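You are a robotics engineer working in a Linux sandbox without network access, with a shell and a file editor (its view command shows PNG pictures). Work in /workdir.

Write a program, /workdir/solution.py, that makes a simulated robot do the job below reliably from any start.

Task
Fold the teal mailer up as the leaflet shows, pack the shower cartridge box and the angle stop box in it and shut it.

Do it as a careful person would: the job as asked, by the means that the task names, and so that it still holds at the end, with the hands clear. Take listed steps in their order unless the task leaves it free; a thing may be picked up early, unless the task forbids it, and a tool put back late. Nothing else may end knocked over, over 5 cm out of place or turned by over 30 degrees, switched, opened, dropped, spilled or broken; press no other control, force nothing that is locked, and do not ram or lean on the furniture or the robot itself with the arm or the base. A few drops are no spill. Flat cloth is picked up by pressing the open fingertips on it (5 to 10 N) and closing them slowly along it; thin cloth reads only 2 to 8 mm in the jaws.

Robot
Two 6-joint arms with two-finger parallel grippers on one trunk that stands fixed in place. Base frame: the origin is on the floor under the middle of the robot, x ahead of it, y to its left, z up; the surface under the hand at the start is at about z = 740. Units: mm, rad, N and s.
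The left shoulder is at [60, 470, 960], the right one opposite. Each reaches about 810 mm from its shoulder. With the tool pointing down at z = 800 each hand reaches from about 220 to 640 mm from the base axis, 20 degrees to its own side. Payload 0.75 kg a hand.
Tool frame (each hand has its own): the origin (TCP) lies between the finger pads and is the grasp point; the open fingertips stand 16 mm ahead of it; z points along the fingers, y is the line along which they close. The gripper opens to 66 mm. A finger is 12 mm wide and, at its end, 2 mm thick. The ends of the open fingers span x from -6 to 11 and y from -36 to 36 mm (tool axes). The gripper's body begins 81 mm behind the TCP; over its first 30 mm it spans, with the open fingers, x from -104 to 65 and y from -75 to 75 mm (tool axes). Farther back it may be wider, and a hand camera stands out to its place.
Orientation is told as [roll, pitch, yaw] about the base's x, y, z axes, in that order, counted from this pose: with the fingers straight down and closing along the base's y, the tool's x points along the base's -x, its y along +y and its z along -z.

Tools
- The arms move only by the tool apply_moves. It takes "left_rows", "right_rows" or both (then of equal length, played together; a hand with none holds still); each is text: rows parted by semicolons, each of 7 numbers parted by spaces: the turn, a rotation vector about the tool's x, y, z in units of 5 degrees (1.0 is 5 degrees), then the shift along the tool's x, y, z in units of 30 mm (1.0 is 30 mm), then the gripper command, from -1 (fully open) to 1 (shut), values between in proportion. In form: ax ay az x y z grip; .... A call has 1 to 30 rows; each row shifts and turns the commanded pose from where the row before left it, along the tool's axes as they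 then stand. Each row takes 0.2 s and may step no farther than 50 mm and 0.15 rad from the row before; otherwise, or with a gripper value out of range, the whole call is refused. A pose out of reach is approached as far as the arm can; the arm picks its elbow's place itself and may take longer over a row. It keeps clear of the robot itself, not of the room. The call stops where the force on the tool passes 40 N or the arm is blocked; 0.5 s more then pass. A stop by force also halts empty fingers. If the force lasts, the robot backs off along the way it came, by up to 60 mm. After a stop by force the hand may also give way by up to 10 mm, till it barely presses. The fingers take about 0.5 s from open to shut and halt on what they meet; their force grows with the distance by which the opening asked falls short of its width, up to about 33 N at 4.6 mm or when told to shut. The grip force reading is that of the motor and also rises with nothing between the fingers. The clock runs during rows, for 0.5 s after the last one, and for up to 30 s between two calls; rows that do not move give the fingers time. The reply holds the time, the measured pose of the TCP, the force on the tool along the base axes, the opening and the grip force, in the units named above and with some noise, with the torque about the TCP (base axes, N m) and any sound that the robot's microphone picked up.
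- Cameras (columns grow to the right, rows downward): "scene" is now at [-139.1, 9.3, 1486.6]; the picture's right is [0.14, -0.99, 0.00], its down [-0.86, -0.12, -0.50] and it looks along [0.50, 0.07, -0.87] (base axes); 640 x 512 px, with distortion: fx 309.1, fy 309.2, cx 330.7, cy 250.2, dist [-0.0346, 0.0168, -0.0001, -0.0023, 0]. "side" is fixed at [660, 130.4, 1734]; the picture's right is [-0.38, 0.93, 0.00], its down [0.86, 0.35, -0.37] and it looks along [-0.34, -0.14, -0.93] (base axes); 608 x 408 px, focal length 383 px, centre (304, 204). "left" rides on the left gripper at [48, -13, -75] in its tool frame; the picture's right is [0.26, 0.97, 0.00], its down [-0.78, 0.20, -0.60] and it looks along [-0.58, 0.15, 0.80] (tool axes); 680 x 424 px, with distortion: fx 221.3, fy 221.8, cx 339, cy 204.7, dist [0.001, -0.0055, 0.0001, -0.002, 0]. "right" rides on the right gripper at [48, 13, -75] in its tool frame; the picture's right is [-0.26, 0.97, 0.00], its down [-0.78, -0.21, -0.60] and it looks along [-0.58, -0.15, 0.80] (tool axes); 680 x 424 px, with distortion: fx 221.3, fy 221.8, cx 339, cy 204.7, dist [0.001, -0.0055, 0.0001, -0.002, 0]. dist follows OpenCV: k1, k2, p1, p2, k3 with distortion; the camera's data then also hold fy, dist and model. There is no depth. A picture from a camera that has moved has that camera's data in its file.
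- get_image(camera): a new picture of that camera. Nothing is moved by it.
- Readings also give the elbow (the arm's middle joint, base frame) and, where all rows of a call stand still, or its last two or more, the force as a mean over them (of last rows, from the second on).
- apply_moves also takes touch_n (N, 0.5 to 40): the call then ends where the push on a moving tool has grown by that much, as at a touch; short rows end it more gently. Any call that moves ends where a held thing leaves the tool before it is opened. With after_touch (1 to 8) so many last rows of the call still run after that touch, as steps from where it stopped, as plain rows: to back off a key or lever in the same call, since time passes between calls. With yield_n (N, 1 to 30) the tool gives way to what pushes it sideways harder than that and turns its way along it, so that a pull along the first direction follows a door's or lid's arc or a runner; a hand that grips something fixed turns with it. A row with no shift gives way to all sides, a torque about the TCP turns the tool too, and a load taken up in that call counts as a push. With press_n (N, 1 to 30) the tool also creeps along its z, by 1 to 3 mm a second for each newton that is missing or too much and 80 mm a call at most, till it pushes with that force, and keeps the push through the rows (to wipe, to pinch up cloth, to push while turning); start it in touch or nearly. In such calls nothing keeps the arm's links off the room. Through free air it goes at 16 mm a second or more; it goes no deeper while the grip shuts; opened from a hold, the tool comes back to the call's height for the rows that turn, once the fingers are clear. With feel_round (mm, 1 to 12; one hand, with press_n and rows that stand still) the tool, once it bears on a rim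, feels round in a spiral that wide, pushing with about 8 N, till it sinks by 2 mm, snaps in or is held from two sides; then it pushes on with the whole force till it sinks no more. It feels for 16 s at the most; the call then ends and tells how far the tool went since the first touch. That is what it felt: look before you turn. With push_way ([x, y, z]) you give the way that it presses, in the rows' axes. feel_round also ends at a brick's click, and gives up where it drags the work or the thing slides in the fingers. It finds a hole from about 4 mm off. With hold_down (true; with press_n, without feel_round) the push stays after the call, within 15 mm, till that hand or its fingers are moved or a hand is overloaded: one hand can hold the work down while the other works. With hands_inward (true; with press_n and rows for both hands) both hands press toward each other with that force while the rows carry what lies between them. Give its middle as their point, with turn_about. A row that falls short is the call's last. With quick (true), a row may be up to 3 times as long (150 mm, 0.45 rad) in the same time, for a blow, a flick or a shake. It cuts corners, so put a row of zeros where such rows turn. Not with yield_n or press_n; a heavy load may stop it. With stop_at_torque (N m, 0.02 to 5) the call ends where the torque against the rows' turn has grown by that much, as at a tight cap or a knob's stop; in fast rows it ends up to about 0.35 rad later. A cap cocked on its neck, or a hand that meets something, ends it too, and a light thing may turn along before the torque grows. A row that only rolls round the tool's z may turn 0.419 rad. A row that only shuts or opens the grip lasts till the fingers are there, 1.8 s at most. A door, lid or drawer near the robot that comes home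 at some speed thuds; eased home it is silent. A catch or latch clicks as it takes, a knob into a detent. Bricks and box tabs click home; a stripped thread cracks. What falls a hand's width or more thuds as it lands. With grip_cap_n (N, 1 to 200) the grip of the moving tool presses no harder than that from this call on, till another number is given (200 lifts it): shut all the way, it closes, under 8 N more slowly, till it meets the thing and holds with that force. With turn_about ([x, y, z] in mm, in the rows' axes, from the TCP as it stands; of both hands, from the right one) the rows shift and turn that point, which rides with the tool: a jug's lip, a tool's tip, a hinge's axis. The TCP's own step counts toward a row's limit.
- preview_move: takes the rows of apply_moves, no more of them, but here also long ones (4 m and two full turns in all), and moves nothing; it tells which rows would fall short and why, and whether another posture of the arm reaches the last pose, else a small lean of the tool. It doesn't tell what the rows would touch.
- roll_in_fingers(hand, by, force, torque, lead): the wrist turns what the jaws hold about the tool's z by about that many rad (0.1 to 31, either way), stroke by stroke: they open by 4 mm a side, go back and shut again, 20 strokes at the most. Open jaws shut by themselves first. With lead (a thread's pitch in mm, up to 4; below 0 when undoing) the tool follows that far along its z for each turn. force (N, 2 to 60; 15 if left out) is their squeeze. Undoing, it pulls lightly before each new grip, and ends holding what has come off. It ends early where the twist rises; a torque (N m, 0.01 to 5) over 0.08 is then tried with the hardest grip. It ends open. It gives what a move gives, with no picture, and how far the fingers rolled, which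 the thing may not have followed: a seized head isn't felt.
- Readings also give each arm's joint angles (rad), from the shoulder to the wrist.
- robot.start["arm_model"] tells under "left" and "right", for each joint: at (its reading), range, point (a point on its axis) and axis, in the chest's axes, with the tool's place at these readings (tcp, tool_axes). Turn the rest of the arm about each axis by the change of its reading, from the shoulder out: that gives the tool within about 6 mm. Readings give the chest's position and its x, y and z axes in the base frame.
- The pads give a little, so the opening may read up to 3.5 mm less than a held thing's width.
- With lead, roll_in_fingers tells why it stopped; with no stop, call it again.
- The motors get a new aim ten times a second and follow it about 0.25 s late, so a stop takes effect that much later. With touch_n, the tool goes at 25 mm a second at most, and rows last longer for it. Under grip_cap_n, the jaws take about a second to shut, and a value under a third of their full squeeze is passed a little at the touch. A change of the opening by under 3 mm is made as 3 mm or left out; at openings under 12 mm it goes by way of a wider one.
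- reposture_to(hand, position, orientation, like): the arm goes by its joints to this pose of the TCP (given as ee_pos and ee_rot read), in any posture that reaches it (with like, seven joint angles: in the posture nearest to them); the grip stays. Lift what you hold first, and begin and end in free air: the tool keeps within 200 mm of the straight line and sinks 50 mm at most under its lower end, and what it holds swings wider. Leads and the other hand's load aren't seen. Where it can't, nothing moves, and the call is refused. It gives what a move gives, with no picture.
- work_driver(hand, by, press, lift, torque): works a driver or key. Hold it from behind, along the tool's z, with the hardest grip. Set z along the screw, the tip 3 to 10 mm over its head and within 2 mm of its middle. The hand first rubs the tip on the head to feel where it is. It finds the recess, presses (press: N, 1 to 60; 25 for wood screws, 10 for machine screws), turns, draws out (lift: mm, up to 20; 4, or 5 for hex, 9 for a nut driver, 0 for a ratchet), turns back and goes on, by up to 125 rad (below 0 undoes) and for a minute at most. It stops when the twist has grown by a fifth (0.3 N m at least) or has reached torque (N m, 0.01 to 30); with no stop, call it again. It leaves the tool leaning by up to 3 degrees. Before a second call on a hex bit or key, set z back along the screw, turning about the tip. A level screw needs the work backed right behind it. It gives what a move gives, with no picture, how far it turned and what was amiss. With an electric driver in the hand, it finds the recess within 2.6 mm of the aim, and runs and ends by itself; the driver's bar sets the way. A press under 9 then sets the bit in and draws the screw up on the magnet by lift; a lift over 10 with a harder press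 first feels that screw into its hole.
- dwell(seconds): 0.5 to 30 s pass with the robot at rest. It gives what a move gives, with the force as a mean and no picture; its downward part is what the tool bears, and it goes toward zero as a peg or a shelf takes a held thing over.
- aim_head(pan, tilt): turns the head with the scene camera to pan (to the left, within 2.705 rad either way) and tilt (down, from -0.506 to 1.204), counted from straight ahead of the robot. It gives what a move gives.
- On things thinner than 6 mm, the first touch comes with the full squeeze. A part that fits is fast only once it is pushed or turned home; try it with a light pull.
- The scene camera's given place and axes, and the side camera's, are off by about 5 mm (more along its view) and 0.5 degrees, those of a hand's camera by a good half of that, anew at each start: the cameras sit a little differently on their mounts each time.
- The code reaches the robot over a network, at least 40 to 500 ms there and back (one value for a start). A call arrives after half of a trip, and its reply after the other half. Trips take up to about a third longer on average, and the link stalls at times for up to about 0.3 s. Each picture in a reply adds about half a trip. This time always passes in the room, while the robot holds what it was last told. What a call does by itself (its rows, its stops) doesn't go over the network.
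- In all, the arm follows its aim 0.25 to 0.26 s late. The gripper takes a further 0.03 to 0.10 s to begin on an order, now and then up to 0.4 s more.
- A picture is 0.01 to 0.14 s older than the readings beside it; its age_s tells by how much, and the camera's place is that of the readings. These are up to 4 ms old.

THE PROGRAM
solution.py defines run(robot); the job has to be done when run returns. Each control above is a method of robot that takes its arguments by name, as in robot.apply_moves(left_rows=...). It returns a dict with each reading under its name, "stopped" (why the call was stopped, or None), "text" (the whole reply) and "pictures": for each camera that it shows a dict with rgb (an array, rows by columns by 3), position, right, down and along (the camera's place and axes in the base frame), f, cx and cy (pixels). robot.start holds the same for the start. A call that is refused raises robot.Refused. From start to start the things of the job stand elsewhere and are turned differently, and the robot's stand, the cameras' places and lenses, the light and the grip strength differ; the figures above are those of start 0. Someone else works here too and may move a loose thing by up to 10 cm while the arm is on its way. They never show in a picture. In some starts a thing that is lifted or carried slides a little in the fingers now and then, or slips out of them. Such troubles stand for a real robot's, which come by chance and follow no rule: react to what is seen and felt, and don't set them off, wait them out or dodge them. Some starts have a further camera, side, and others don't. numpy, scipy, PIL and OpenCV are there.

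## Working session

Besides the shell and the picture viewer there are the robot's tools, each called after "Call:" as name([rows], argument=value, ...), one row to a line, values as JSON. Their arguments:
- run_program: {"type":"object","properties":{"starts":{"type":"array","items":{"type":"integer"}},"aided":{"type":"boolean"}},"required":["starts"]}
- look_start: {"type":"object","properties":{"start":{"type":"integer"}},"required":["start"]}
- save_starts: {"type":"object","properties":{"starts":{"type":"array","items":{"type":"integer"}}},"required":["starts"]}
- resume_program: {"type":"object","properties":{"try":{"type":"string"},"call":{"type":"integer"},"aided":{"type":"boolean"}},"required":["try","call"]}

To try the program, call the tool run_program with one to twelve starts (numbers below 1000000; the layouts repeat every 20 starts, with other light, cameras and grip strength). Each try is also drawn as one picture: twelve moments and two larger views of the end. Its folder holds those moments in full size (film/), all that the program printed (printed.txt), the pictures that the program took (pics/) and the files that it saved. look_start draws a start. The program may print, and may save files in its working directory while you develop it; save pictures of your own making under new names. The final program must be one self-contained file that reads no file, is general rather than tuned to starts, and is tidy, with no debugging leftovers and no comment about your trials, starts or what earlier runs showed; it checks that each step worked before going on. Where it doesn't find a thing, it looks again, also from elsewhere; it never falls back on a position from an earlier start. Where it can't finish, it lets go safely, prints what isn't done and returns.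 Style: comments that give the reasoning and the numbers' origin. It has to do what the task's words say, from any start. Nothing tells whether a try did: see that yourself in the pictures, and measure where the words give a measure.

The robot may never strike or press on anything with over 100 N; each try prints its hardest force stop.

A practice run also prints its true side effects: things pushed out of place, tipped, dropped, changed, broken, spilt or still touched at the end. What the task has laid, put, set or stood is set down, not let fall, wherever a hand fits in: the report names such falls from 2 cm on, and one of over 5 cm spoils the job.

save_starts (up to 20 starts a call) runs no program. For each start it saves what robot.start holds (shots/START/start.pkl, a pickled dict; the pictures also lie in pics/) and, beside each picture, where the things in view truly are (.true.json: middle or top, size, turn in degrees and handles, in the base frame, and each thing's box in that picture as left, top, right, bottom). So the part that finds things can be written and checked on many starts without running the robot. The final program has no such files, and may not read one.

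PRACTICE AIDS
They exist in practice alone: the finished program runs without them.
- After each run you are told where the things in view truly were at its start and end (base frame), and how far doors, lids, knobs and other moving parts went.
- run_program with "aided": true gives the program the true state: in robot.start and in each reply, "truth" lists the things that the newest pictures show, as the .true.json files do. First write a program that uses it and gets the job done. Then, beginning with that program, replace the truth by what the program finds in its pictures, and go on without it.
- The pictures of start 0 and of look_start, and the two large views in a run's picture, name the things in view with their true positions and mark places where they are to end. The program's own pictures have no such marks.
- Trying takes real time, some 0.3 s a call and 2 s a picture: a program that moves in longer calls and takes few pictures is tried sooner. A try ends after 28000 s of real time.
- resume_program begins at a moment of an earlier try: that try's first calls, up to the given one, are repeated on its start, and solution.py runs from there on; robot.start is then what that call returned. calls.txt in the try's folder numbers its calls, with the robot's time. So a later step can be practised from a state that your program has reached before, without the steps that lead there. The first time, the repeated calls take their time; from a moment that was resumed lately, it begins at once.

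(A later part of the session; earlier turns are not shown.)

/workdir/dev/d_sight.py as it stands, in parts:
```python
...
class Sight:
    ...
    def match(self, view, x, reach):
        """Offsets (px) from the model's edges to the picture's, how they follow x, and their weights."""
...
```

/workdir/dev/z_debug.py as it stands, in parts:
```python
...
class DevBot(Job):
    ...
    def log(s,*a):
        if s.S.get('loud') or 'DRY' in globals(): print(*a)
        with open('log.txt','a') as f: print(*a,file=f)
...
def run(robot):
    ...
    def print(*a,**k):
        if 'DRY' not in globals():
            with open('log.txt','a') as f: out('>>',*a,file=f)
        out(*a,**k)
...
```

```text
truly, at the end (base frame, mm): teal mailer middle [409.0, 0.0, 741.0], turned -115.0 degrees; shower cartridge box middle [422.0, 25.0, 760.0], turned 67.0 degrees; teal mailer inside top [413.0, -2.0, 743.0], turned -115.0 degrees; angle stop box middle [384.0, -41.0, 759.0], turned 155.0 degrees; teal mailer right lid wing middle [374.0, -74.0, 810.0], turned to 91.2 degrees (shut 90.0, open 0.0); teal mailer right wall top middle [371.0, -82.0, 792.0], turned to 92.6 degrees (shut 90.0, open 0.0); teal mailer right back ear middle [397.0, -94.0, 765.0], turned to 89.4 degrees (shut 90.0, open 0.0); teal mailer right outer wall middle [370.0, -85.0, 767.0], turned to 89.5 degrees (shut 90.0, open 0.0); teal mailer right inner wall middle [373.0, -79.0, 767.0], turned to 86.6 degrees (shut 90.0, open 0.0); teal mailer left lid wing middle [444.0, 74.0, 810.0], turned to 88.5 degrees (shut 90.0, open 0.0); teal mailer left front ear middle [421.0, 94.0, 766.0], turned to 89.4 degrees (shut 90.0, open 0.0); teal mailer right front ear middle [344.0, -69.0, 766.0], turned to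 89.4 degrees (shut 90.0, open 0.0); teal mailer left wall top middle [448.0, 81.0, 792.0], turned to 94.7 degrees (shut 90.0, open 0.0); teal mailer tuck flap middle [365.0, 20.0, 851.0], turned to 47.5 degrees (shut 90.0, open 0.0); teal mailer left outer wall middle [449.0, 84.0, 767.0], turned to 89.5 degrees (shut 90.0, open 0.0); teal mailer left inner wall middle [446.0, 78.0, 767.0], turned to 84.4 degrees (shut 90.0, open 0.0)
truly, parts that move: teal mailer tuck flap turns from 90 (shut) to 0 (open) degrees: -0 at the start, -18.3 to 82 on the way, 47.5 at the end; teal mailer lid turns from 90 (shut) to 0 (open) degrees: -0 at the start, -6.2 to 83.9 on the way, 50.3 at the end; teal mailer left lid wing turns from 90 (shut) to 0 (open) degrees: 0 at the start, 0 to 153.2 on the way, 88.5 at the end; teal mailer back wall turns from 90 (shut) to 0 (open) degrees: -0 at the start, -0 to 92.7 on the way, 90.7 at the end; teal mailer right lid wing turns from 90 (shut) to 0 (open) degrees: 0 at the start, 0 to 152.5 on the way, 91.2 at the end; teal mailer left back ear turns from 90 (shut) to 0 (open) degrees: 0 at the start, -1.7 to 142 on the way, 89.4 at the end; teal mailer right back ear turns from 90 (shut) to 0 (open) degrees: 0 at the start, -1.8 to 144.6 on the way, 89.4 at the end; teal mailer left outer wall turns from 90 (shut) to 0 (open) degrees: -0 at the start, -0.1 to 90.5 on the way, 89.5 at the end
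TROUBLE leading the tuck flap in did not work ['shut_box:1683', 'repeat:1594']
#684 leading the tuck flap in:  (389 2 741 y-109 t0)
#726 leading the tuck flap in: ir=87 (409 0 741 y-115 t0)
END 726 tuck=48 lid=50 wl=88 back=91 wr=91 bel=89 ber=89 ol=90 rl=95 il=84 or=90 rr=93 fer=89 ir=87 front=90 fel=89 M=(409 0 741 y-115 t0)

start 214: the program ran to its end; ended at 985 s after 400 calls; force stops 0; side effects: none; picture: runs/057_start214/film.png
truly, at the start (base frame, mm): teal mailer middle [356.0, 101.0, 741.0], turned 138.0 degrees; shower cartridge box middle [375.0, 328.0, 757.0], turned 42.0 degrees; teal mailer inside top [353.0, 98.0, 743.0], turned 138.0 degrees; angle stop box middle [331.0, -380.0, 756.0], turned -178.0 degrees; teal mailer left lid wing middle [329.0, -80.0, 741.0], turned to 0.0 degrees (shut 90.0, open 0.0); teal mailer left back ear middle [389.0, -30.0, 741.0], turned to 0.0 degrees (shut 90.0, open 0.0); teal mailer right front ear middle [323.0, 232.0, 741.0], turned to -0.0 degrees (shut 90.0, open 0.0); teal mailer lid middle [255.0, -13.0, 741.0], turned to -0.0 degrees (shut 90.0, open 0.0); teal mailer back wall middle [305.0, 43.0, 741.0], turned to -0.0 degrees (shut 90.0, open 0.0); teal mailer front wall middle [407.0, 158.0, 741.0], turned to 0.0 degrees (shut 90.0, open 0.0); teal mailer left outer wall middle [445.0, 22.0, 741.0], turned to -0.0 degrees (shut 90.0, open 0.0); teal mailer left wall top middle [466.0, 2.0, 741.0], turned to -0.0 degrees (shut 90.0, open 0.0); teal mailer tuck flap middle [207.0, -66.0, 741.0], turned to -0.0 degrees (shut 90.0, open 0.0); teal mailer left inner wall middle [487.0, -16.0, 741.0], turned to -0.0 degrees (shut 90.0, open 0.0); teal mailer right outer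 wall middle [267.0, 180.0, 741.0], turned to -0.0 degrees (shut 90.0, open 0.0); teal mailer right wall top middle [246.0, 199.0, 741.0], turned to 0.0 degrees (shut 90.0, open 0.0)
truly, at the end (base frame, mm): teal mailer middle [355.0, 22.0, 741.0], turned -97.0 degrees; shower cartridge box middle [491.0, 334.0, 757.0], turned -1.0 degrees; teal mailer inside top [359.0, 22.0, 743.0], turned -97.0 degrees; angle stop box middle [486.0, -378.0, 756.0], turned -180.0 degrees; teal mailer right inner wall middle [343.0, -80.0, 801.0], turned to 73.1 degrees (shut 90.0, open 0.0); teal mailer right lid wing middle [417.0, -86.0, 841.0], turned to 2.4 degrees (shut 90.0, open 0.0); teal mailer right wall top middle [341.0, -101.0, 786.0], turned to 24.3 degrees (shut 90.0, open 0.0); teal mailer left lid wing middle [440.0, 113.0, 841.0], turned to -0.2 degrees (shut 90.0, open 0.0); teal mailer left front ear middle [333.0, 120.0, 769.0], turned to 76.2 degrees (shut 90.0, open 0.0); teal mailer left back ear middle [401.0, 113.0, 769.0], turned to 75.7 degrees (shut 90.0, open 0.0); teal mailer right outer wall middle [343.0, -86.0, 762.0], turned to 54.1 degrees (shut 90.0, open 0.0); teal mailer right front ear middle [312.0, -65.0, 769.0], turned to 86.1 degrees (shut 90.0, open 0.0); teal mailer right back ear middle [379.0, -72.0, 769.0], turned to 89.3 degrees (shut 90.0, open 0.0); teal mailer left outer wall middle [369.0, 140.0, 742.0], turned to 0.2 degrees (shut 90.0, open 0.0); teal mailer left wall top middle [372.0, 169.0, 742.0], turned to 0.1 degrees (shut 90.0, open 0.0); teal mailer lid middle [429.0, 14.0, 840.0], turned to -4.0 degrees (shut 90.0, open 0.0)
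truly, parts that move: teal mailer left lid wing turns from 90 (shut) to 0 (open) degrees: 0 at the start, -0.2 to 7.7 on the way, -0.2 at the end; teal mailer left back ear turns from 90 (shut) to 0 (open) degrees: 0 at the start, -2.1 to 143.4 on the way, 75.7 at the end; teal mailer right front ear turns from 90 (shut) to 0 (open) degrees: -0 at the start, -2.9 to 144.2 on the way, 86.1 at the end; teal mailer lid turns from 90 (shut) to 0 (open) degrees: -0 at the start, -9.1 to 6.6 on the way, -4 at the end; teal mailer back wall turns from 90 (shut) to 0 (open) degrees: -0 at the start, -0 to 92.7 on the way, 92.7 at the end; teal mailer front wall turns from 90 (shut) to 0 (open) degrees: 0 at the start, 0 to 135.9 on the way, 91.7 at the end; teal mailer left outer wall turns from 90 (shut) to 0 (open) degrees: -0 at the start, -0 to 2.6 on the way, 0.2 at the end; teal mailer left wall top turns from 90 (shut) to 0 (open) degrees: -0 at the start, -0 to 0.2 on the way, 0.1 at the end
TROUBLE rolling the right inner wall in did not work ['fold_box:1653', 'fold_side:1634', 'repeat:1594']
#370 rolling the right inner wall in: bel=76 back=93 front=90 rr=29 fel=75 (356 22 741 y-97 t0)
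#400 rolling the right inner wall in: front=92 rr=24 fel=76 wr=2 (355 22 741 y-97 t0)
END 400 bel=76 fer=86 lid=-4 back=93 front=92 or=54 rr=24 ir=73 ber=89 fel=76 wr=2 M=(355 22 741 y-97 t0)

start 216: the program ran to its end; ended at 1162 s after 459 calls; force stops 6, the hardest at 48 N; side effects: none; picture: runs/057_start216/film.png
truly, at the start (base frame, mm): teal mailer middle [424.0, -81.0, 741.0], turned 118.0 degrees; shower cartridge box middle [331.0, 225.0, 757.0], turned 151.0 degrees; teal mailer inside top [420.0, -83.0, 743.0], turned 118.0 degrees; angle stop box middle [532.0, -380.0, 756.0], turned 94.0 degrees; teal mailer right inner wall middle [340.0, 74.0, 741.0], turned to 0.0 degrees (shut 90.0, open 0.0); teal mailer right wall top middle [353.0, 49.0, 741.0], turned to 0.0 degrees (shut 90.0, open 0.0); teal mailer right outer wall middle [367.0, 24.0, 741.0], turned to -0.0 degrees (shut 90.0, open 0.0); teal mailer right front ear middle [437.0, 54.0, 741.0], turned to -0.0 degrees (shut 90.0, open 0.0); teal mailer right back ear middle [304.0, -18.0, 741.0], turned to 0.0 degrees (shut 90.0, open 0.0); teal mailer right lid wing middle [241.0, -66.0, 741.0], turned to 0.0 degrees (shut 90.0, open 0.0); teal mailer front wall middle [491.0, -44.0, 741.0], turned to 0.0 degrees (shut 90.0, open 0.0); teal mailer back wall middle [356.0, -117.0, 741.0], turned to -0.0 degrees (shut 90.0, open 0.0); teal mailer lid middle [290.0, -153.0, 741.0], turned to -0.0 degrees (shut 90.0, open 0.0); teal mailer left lid wing middle [337.0, -242.0, 741.0], turned to 0.0 degrees (shut 90.0, open 0.0); teal mailer left back ear middle [411.0, -215.0, 741.0], turned to 0.0 degrees (shut 90.0, open 0.0); teal mailer tuck flap middle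 [226.0, -187.0, 741.0], turned to -0.0 degrees (shut 90.0, open 0.0)
truly, at the end (base frame, mm): teal mailer middle [384.0, 30.0, 741.0], turned -105.0 degrees; shower cartridge box middle [500.0, 339.0, 758.0], turned 162.0 degrees; teal mailer inside top [388.0, 29.0, 743.0], turned -105.0 degrees; angle stop box middle [532.0, -380.0, 756.0], turned 94.0 degrees; teal mailer right lid wing middle [409.0, -81.0, 843.0], turned to 0.7 degrees (shut 90.0, open 0.0); teal mailer left lid wing middle [456.0, 113.0, 843.0], turned to 20.5 degrees (shut 90.0, open 0.0); teal mailer left front ear middle [380.0, 126.0, 766.0], turned to 85.7 degrees (shut 90.0, open 0.0); teal mailer right wall top middle [360.0, -57.0, 793.0], turned to 82.6 degrees (shut 90.0, open 0.0); teal mailer tuck flap middle [438.0, 15.0, 914.0], turned to -0.0 degrees (shut 90.0, open 0.0); teal mailer front wall middle [334.0, 44.0, 767.0], turned to 88.5 degrees (shut 90.0, open 0.0); teal mailer right outer wall middle [359.0, -60.0, 767.0], turned to 89.5 degrees (shut 90.0, open 0.0); teal mailer right inner wall middle [361.0, -53.0, 769.0], turned to 96.5 degrees (shut 90.0, open 0.0); teal mailer lid middle [436.0, 16.0, 842.0], turned to -0.0 degrees (shut 90.0, open 0.0); teal mailer right front ear middle [331.0, -49.0, 766.0], turned to 89.4 degrees (shut 90.0, open 0.0); teal mailer right back ear middle [389.0, -65.0, 766.0], turned to 89.4 degrees (shut 90.0, open 0.0); teal mailer left back ear middle [438.0, 112.0, 766.0], turned to 81.9 degrees (shut 90.0, open 0.0)
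truly, parts that move: teal mailer right inner wall turns from 90 (shut) to 0 (open) degrees: 0 at the start, 0 to 110.5 on the way, 96.5 at the end; teal mailer right wall top turns from 90 (shut) to 0 (open) degrees: 0 at the start, 0 to 98.9 on the way, 82.6 at the end; teal mailer right outer wall turns from 90 (shut) to 0 (open) degrees: -0 at the start, -0.1 to 101.5 on the way, 89.5 at the end; teal mailer right front ear turns from 90 (shut) to 0 (open) degrees: -0 at the start, -0 to 148.1 on the way, 89.4 at the end; teal mailer right back ear turns from 90 (shut) to 0 (open) degrees: 0 at the start, -0.1 to 149.3 on the way, 89.4 at the end; teal mailer right lid wing turns from 90 (shut) to 0 (open) degrees: 0 at the start, 0 to 5.8 on the way, 0.7 at the end; teal mailer front wall turns from 90 (shut) to 0 (open) degrees: 0 at the start, 0 to 132.2 on the way, 88.5 at the end; teal mailer back wall turns from 90 (shut) to 0 (open) degrees: -0 at the start, -0 to 92.7 on the way, 88.7 at the end
raising the left outer wall: a hand met something on its way
TROUBLE raising the left outer wall did not work ['fold_box:1653', 'fold_side:1633', 'repeat:1594']
#437 raising the left outer wall: ol=0 (384 30 741 y-105 t0)
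#459 raising the left outer wall: il=9 rl=-2 (384 30 741 y-105 t0)
END 459 ir=96 rr=83 or=90 fer=89 ber=89 wr=1 front=88 back=89 wl=20 bel=82 il=9 rl=-2 fel=86 M=(384 30 741 y-105 t0)
```

```bash
cd /workdir
for s in 200 207 214 211; do echo "--- $s"; awk '/== .*raising the right outer/{f=1;print;next} f&&/==/{print;exit} f' runs/057_start$s/log.txt | grep -v "see#" | sed 's/ l\[[^]]*\] e\[[^]]*\] F\[[^]]*\]\( w[0-9.]*\)\?\(.*=\)/ \2/; s/  */ /g' | cut -c1-170 | head -15; done
```

```text
--- 200
>> == #289 raising the right outer wall: ir=11 rr=1 or=54 back=71 fer=85 (358 15 741 y-93 t0)
== #289 raising the right outer wall: ir=11 rr=1 or=54 back=71 fer=85 (358 15 741 y-93 t0)
>> #292 on ears fel=89 front=72
#292 on ears fel=89 front=72
>> #293 ears held fel=88 front=78 bel=82 back=76 lid=0
#293 ears held fel=88 front=78 bel=82 back=76 lid=0
>> #294 ears held fel=87 front=84 bel=81 back=82
#294 ears held fel=87 front=84 bel=81 back=82
>> #295 ears held fel=86 front=90 back=88
#295 ears held fel=86 front=90 back=88
>> #296 ears held ol=1 front=93 back=93
#296 ears held ol=1 front=93 back=93
>> moved 300 teal mailer [358.0, 15.0, 741.0] [379.0, 45.0, 742.0] -93.0 -98.0
 moved 300 teal mailer [358.0, 15.0, 741.0] [379.0, 45.0, 742.0] -93.0 -98.0
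>> #300 roll [90. 11.8 19.6] r[119.6 -14.4 73.9] e[ 9.7 8.6 -1.6] F[ 6 -2 1] fel=96 ol=0 front=88 bel=83 ir=20 rr=8 or=64 back=79 fer=86 wr=24 lid=2 wl=13 M=(379 45 742 y
--- 207
>> == #367 raising the right outer wall: rr=1 ir=14 or=53 front=77 (356 10 741 y-90 t0)
== #367 raising the right outer wall: rr=1 ir=14 or=53 front=77 (356 10 741 y-90 t0)
>> #372 on ears bel=84 front=78 fel=88
#372 on ears bel=84 front=78 fel=88
>> #373 ears held lid=0 back=75 front=81
#373 ears held lid=0 back=75 front=81
>> #374 ears held back=80 front=84 fel=87
#374 ears held back=80 front=84 fel=87
>> #375 ears held bel=83 back=87 front=88
#375 ears held bel=83 back=87 front=88
>> #376 ears held bel=82 ol=1 back=93 front=93 fel=86
#376 ears held bel=82 ol=1 back=93 front=93 fel=86
>> moved 379 teal mailer [356.0, 10.0, 741.0] [372.0, 36.0, 741.0] -90.0 -93.0
 moved 379 teal mailer [356.0, 10.0, 741.0] [372.0, 36.0, 741.0] -90.0 -93.0
>> #379 roll [90. 12.4 21.5] r[131.7 -12.9 72.4] e[23. 10.1 -2. ] F[ 27 -11 16] w61.4 wl=7 bel=84 wr=2 rr=8 ir=26 or=56 front=88 fel=90 M=(372 36 741 y-93 t0)
--- 214
>> == #310 raising the right outer wall: or=54 rr=1 ir=13 (361 13 741 y-92 t0)
== #310 raising the right outer wall: or=54 rr=1 ir=13 (361 13 741 y-92 t0)
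>> #313 on ears bel=86 back=70 front=79
#313 on ears bel=86 back=70 front=79
>> #314 ears held lid=0 back=76 front=82 fel=89
#314 ears held lid=0 back=76 front=82 fel=89
>> #315 ears held bel=85 back=82 front=85 fel=88
#315 ears held bel=85 back=82 front=85 fel=88
>> #316 ears held bel=84 back=86 front=89
#316 ears held bel=84 back=86 front=89
>> #317 ears held bel=83 back=93 front=93 ol=1 fel=87
#317 ears held bel=83 back=93 front=93 ol=1 fel=87
>> moved 321 teal mailer [361.0, 13.0, 741.0] [379.0, 40.0, 741.0] -92.0 -95.0
 moved 321 teal mailer [361.0, 13.0, 741.0] [379.0, 40.0, 741.0] -92.0 -95.0
>> #321 roll [90. 12.4 20.8] r[131.4 -12.2 72.3] e[22.4 10.8 -2.4] F[ 27 -10 15] w62.0 wl=8 bel=85 front=88 or=57 rr=8 ir=24 fel=93 wr=2 M=(379 40 741 y-95 t0)
--- 211
>> == #284 raising the right outer wall: front=75 or=54 ir=12 rr=1 (355 7 741 y-96 t0)
== #284 raising the right outer wall: front=75 or=54 ir=12 rr=1 (355 7 741 y-96 t0)
>> #287 on ears bel=85 fel=86 back=66 M=(355 7 742 y-96 t0)
#287 on ears bel=85 fel=86 back=66 M=(355 7 742 y-96 t0)
>> #288 ears held bel=84 back=71 lid=0 front=76 M=(355 6 742 y-96 t0)
#288 ears held bel=84 back=71 lid=0 front=76 M=(355 6 742 y-96 t0)
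>> #289 ears held bel=82 back=79 M=(355 6 741 y-96 t0)
#289 ears held bel=82 back=79 M=(355 6 741 y-96 t0)
>> #290 ears held bel=81 back=86 front=80
#290 ears held bel=81 back=86 front=80
>> #291 ears held bel=80 back=90 front=83
#291 ears held bel=80 back=90 front=83
>> #294 roll [90. 12. 19.8] r[110.1 -23.1 74. ] e[ 0.4 -0.1 -1.3] F[ 5 -2 3] bel=81 back=91 fer=90 or=90 ir=22 rr=11 ber=90
#294 roll [90. 12. 19.8] r[110.1 -23.1 74. ] e[ 0.4 -0.1 -1.3] F[ 5 -2 3] bel=81 back=91 fer=90 or=90 ir=22 rr=11 ber=90
>> #295 roll [90 90 25] r[ 76.4 -22.5 37.8] e[-0.7 0.5 -0.6] F[3 0 2] w39.8 fel=87 ir=29 rr=87
```

```bash
cd /workdir && sed -i "s/with open('log.txt','a') as f: out('>>',\*a,file=f)/if not k:\n                with open('log.txt','a') as f: out('>>',*a,file=f)/" dev/z_debug.py && cat > lg.sh <<'E'
#!/bin/bash
# lg.sh run from to [width]: log lines by call number
grep -v '^>> *\(#\|==\|see#\|moved\|!!\|seen#\|in hand#\|packed\)' /workdir/runs/$1/log.txt | awk -v a=$2 -v b=$3 '{if(match($0,/#[0-9]+/))n=substr($0,RSTART+1,RLENGTH-1)+0; else if($1=="!!")n=$2+0; if(n>=a&&n<=b)print}' | sed 's/  */ /g; s/\[ /[/g; s/ \]/]/g' | cut -c1-${4:-200}
E
chmod +x lg.sh; ./lg.sh 057_start207 379 392 230; grep -E "^37[6-9]|^38[01]" runs/057_start207/calls.txt | cut -c1-100; ls runs/057_start207/film runs/057_start214/film runs/057_start200/film | tr '\n' ' '; grep -E "^32[01]" runs/057_start214/calls.txt | cut -c1-50;  grep -E "^(299|300|301)" runs/057_start200/calls.txt | cut -c1-50
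```

```text
#379 roll [90. 12.4 21.5] r[131.7 -12.9 72.4] e[23. 10.1 -2.] F[27 -11 16] w61.4 l[-110.2 20.2 45.] e[-19. 20.1 -2.7] F[-14 2 13] w30.6 wl=7 bel=84 wr=2 rr=8 ir=26 or=56 front=88 fel=90 M=(372 36 741 y-93 t0)
 moved 380 teal mailer [372.0, 36.0, 741.0] [360.0, 30.0, 741.0] -93.0 -96.0
#380 roll [90 90 25] r[69.1 -22.4 47.3] e[-8. 0.6 8.9] F[3 -4 12] w36.6 l[-102.5 11.8 45.] e[-11.3 11.7 -2.7] F[-4 3 12] w30.6 wr=-1 ber=89 rr=68 ir=51 or=75 back=92 front=86 fel=88 M=(360 30 741 y-96 t0)
#381 roll [90 97 50] r[65.9 -22.6 46.] e[-16. 0.4 17.9] F[-1 -3 14] w28.5 l[-102.4 11.9 45.] e[-11.2 11.8 -2.7] F[-4 3 12] w30.4 rr=27 ir=104 or=82 fer=88
#382 low r[65.7 -21.6 27.5] e[-12.4 1.4 10.8] F[-2 0 7] w35.4 wl=4 bel=82 rr=32 ir=112 or=86 fer=89 fel=81 M=(357 24 741 y-95 t0)
#383 shut r[69.3 -21.1 27.9] e[-17.7 1.9 16.9] F[-10 3 8] w22.1 wl=1 bel=81 ber=90 lid=-18 rr=18 ir=135 or=90 back=91 fel=78 M=(356 23 741 y-95 t0)
#384 shut r[71. -20.9 27.9] e[-16. 2.1 16.9] F[-8 1 8] w18.4 rr=22 ir=136 fer=90 M=(356 23 741 y-94 t0)
!! 385 apply_moves stopped in row 3 (right hand): the held thing left the tool; the comma 
#386 level r[84.4 -20.4 21.9] e[-5.6 2.6 10.9] F[-6 2 1] w8.7 bel=78 lid=-4 ol=0 rr=60 ir=120 fel=71 M=(352 15 741 y-91 t0)
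#387 seat r[84.9 -20.5 15.1] e[-5.1 2.5 6.1] F[-5 0 8] w9.0 bel=77 rr=61 ir=119 M=(352 14 741 y-91 t0)
#388 seat r[85.5 -21.5 9.5] e[-4.5 1.5 2.5] F[-7 1 9] w9.2 rr=62 ir=118 fel=70
#389 seat r[85.7 -21.8 7.3] e[-4.3 1.2 2.3] F[-7 2 8] w9.0 
#390 seat r[85.6 -21.6 6.8] e[-4.4 1.4 2.8] F[-7 2 8] w9.0 rr=63 ir=117
#391 soft r[87.8 -23.1 3.8] e[-2.2 -0.1 -0.2] F[-2 -1 10] w9.2 bel=76 M=(350 12 741 y-90 t0)
#392 open r[88.7 -20.1 7.4] e[-1.3 2.9 3.4] F[-3 1 -3] w16.3 bel=77 rr=60 ir=116 fel=69 M=(351 11 742 y-90 t0)
376 956.9 s apply_moves
377 962.7 s apply_moves
378 963.9 s apply_moves
379 966.9 s apply_moves
380 970.1 s apply_moves
381 973.6 s apply_moves
runs/057_start200/film: 00_0s.png 01_56s.png 02_113s.png 03_163s.png 04_236s.png 05_327s.png 06_431s.png 07_565s.png 08_675s.png 09_761s.png 10_882s.png 11_963s.png  runs/057_start207/film: 00_0s.png 01_54s.png 02_126s.png 03_184s.png 04_280s.png 05_388s.png 06_551s.png 07_656s.png 08_784s.png 09_890s.png 10_1056s.png 11_1124s.png  runs/057_start214/film: 00_0s.png 01_58s.png 02_112s.png 03_158s.png 04_220s.png 05_315s.png 06_491s.png 07_598s.png 08_710s.png 09_790s.png 10_910s.png 11_985s.png 320 825.2 s apply_moves
321 828.3 s apply_moves
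299 800.0 s apply_moves
300 803.1 s apply_moves
301 806.3 s apply_moves
```

```bash
cd /workdir && wc -l dev/*.py && cat mk.sh && cat lg.sh && cat dev/x22.py
```

```text
    70 dev/a_math.py
    94 dev/b_model.py
   228 dev/c_arm.py
   404 dev/d_sight.py
    66 dev/e_bot.py
   822 dev/f_job.py
   192 dev/lib.py
   112 dev/vis.py
    17 dev/x1.py
    31 dev/x10.py
    29 dev/x11.py
    30 dev/x12.py
    17 dev/x13.py
     9 dev/x14.py
    12 dev/x15.py
     7 dev/x16.py
     7 dev/x17.py
    11 dev/x18.py
    13 dev/x19.py
    23 dev/x2.py
     4 dev/x20.py
    26 dev/x21.py
     2 dev/x22.py
     9 dev/x3.py
     5 dev/x4.py
    25 dev/x5.py
    30 dev/x6.py
    27 dev/x7.py
    25 dev/x8.py
    31 dev/x9.py
    97 dev/z_debug.py
  2475 total
#!/bin/bash
# mk.sh dev/x.py [run call]   (x.py defines main(b))
cd /workdir; cat dev/[a-z]_*.py $1 > solution.py
if [ -n "$2" ]; then python3 - "$2" "$3" <<'PY' >> solution.py
import sys,pickle,base64
sys.path.insert(0,'/workdir')
from tools import snaps
print('SNAP=%r'%base64.b64encode(pickle.dumps(snaps(sys.argv[1])[int(sys.argv[2])])))
PY
fi
python3 -m py_compile solution.py
#!/bin/bash
# lg.sh run from to [width]: log lines by call number
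grep -v '^>> *\(#\|==\|see#\|moved\|!!\|seen#\|in hand#\|packed\)' /workdir/runs/$1/log.txt | awk -v a=$2 -v b=$3 '{if(match($0,/#[0-9]+/))n=substr($0,RSTART+1,RLENGTH-1)+0; else if($1=="!!")n=$2+0; if(n>=a&&n<=b)print}' | sed 's/  */ /g; s/\[ /[/g; s/ \]/]/g' | cut -c1-${4:-200}
def main(b):
    b.fold_box();b.pack();b.shut_box();b.park(*b.arms)
```

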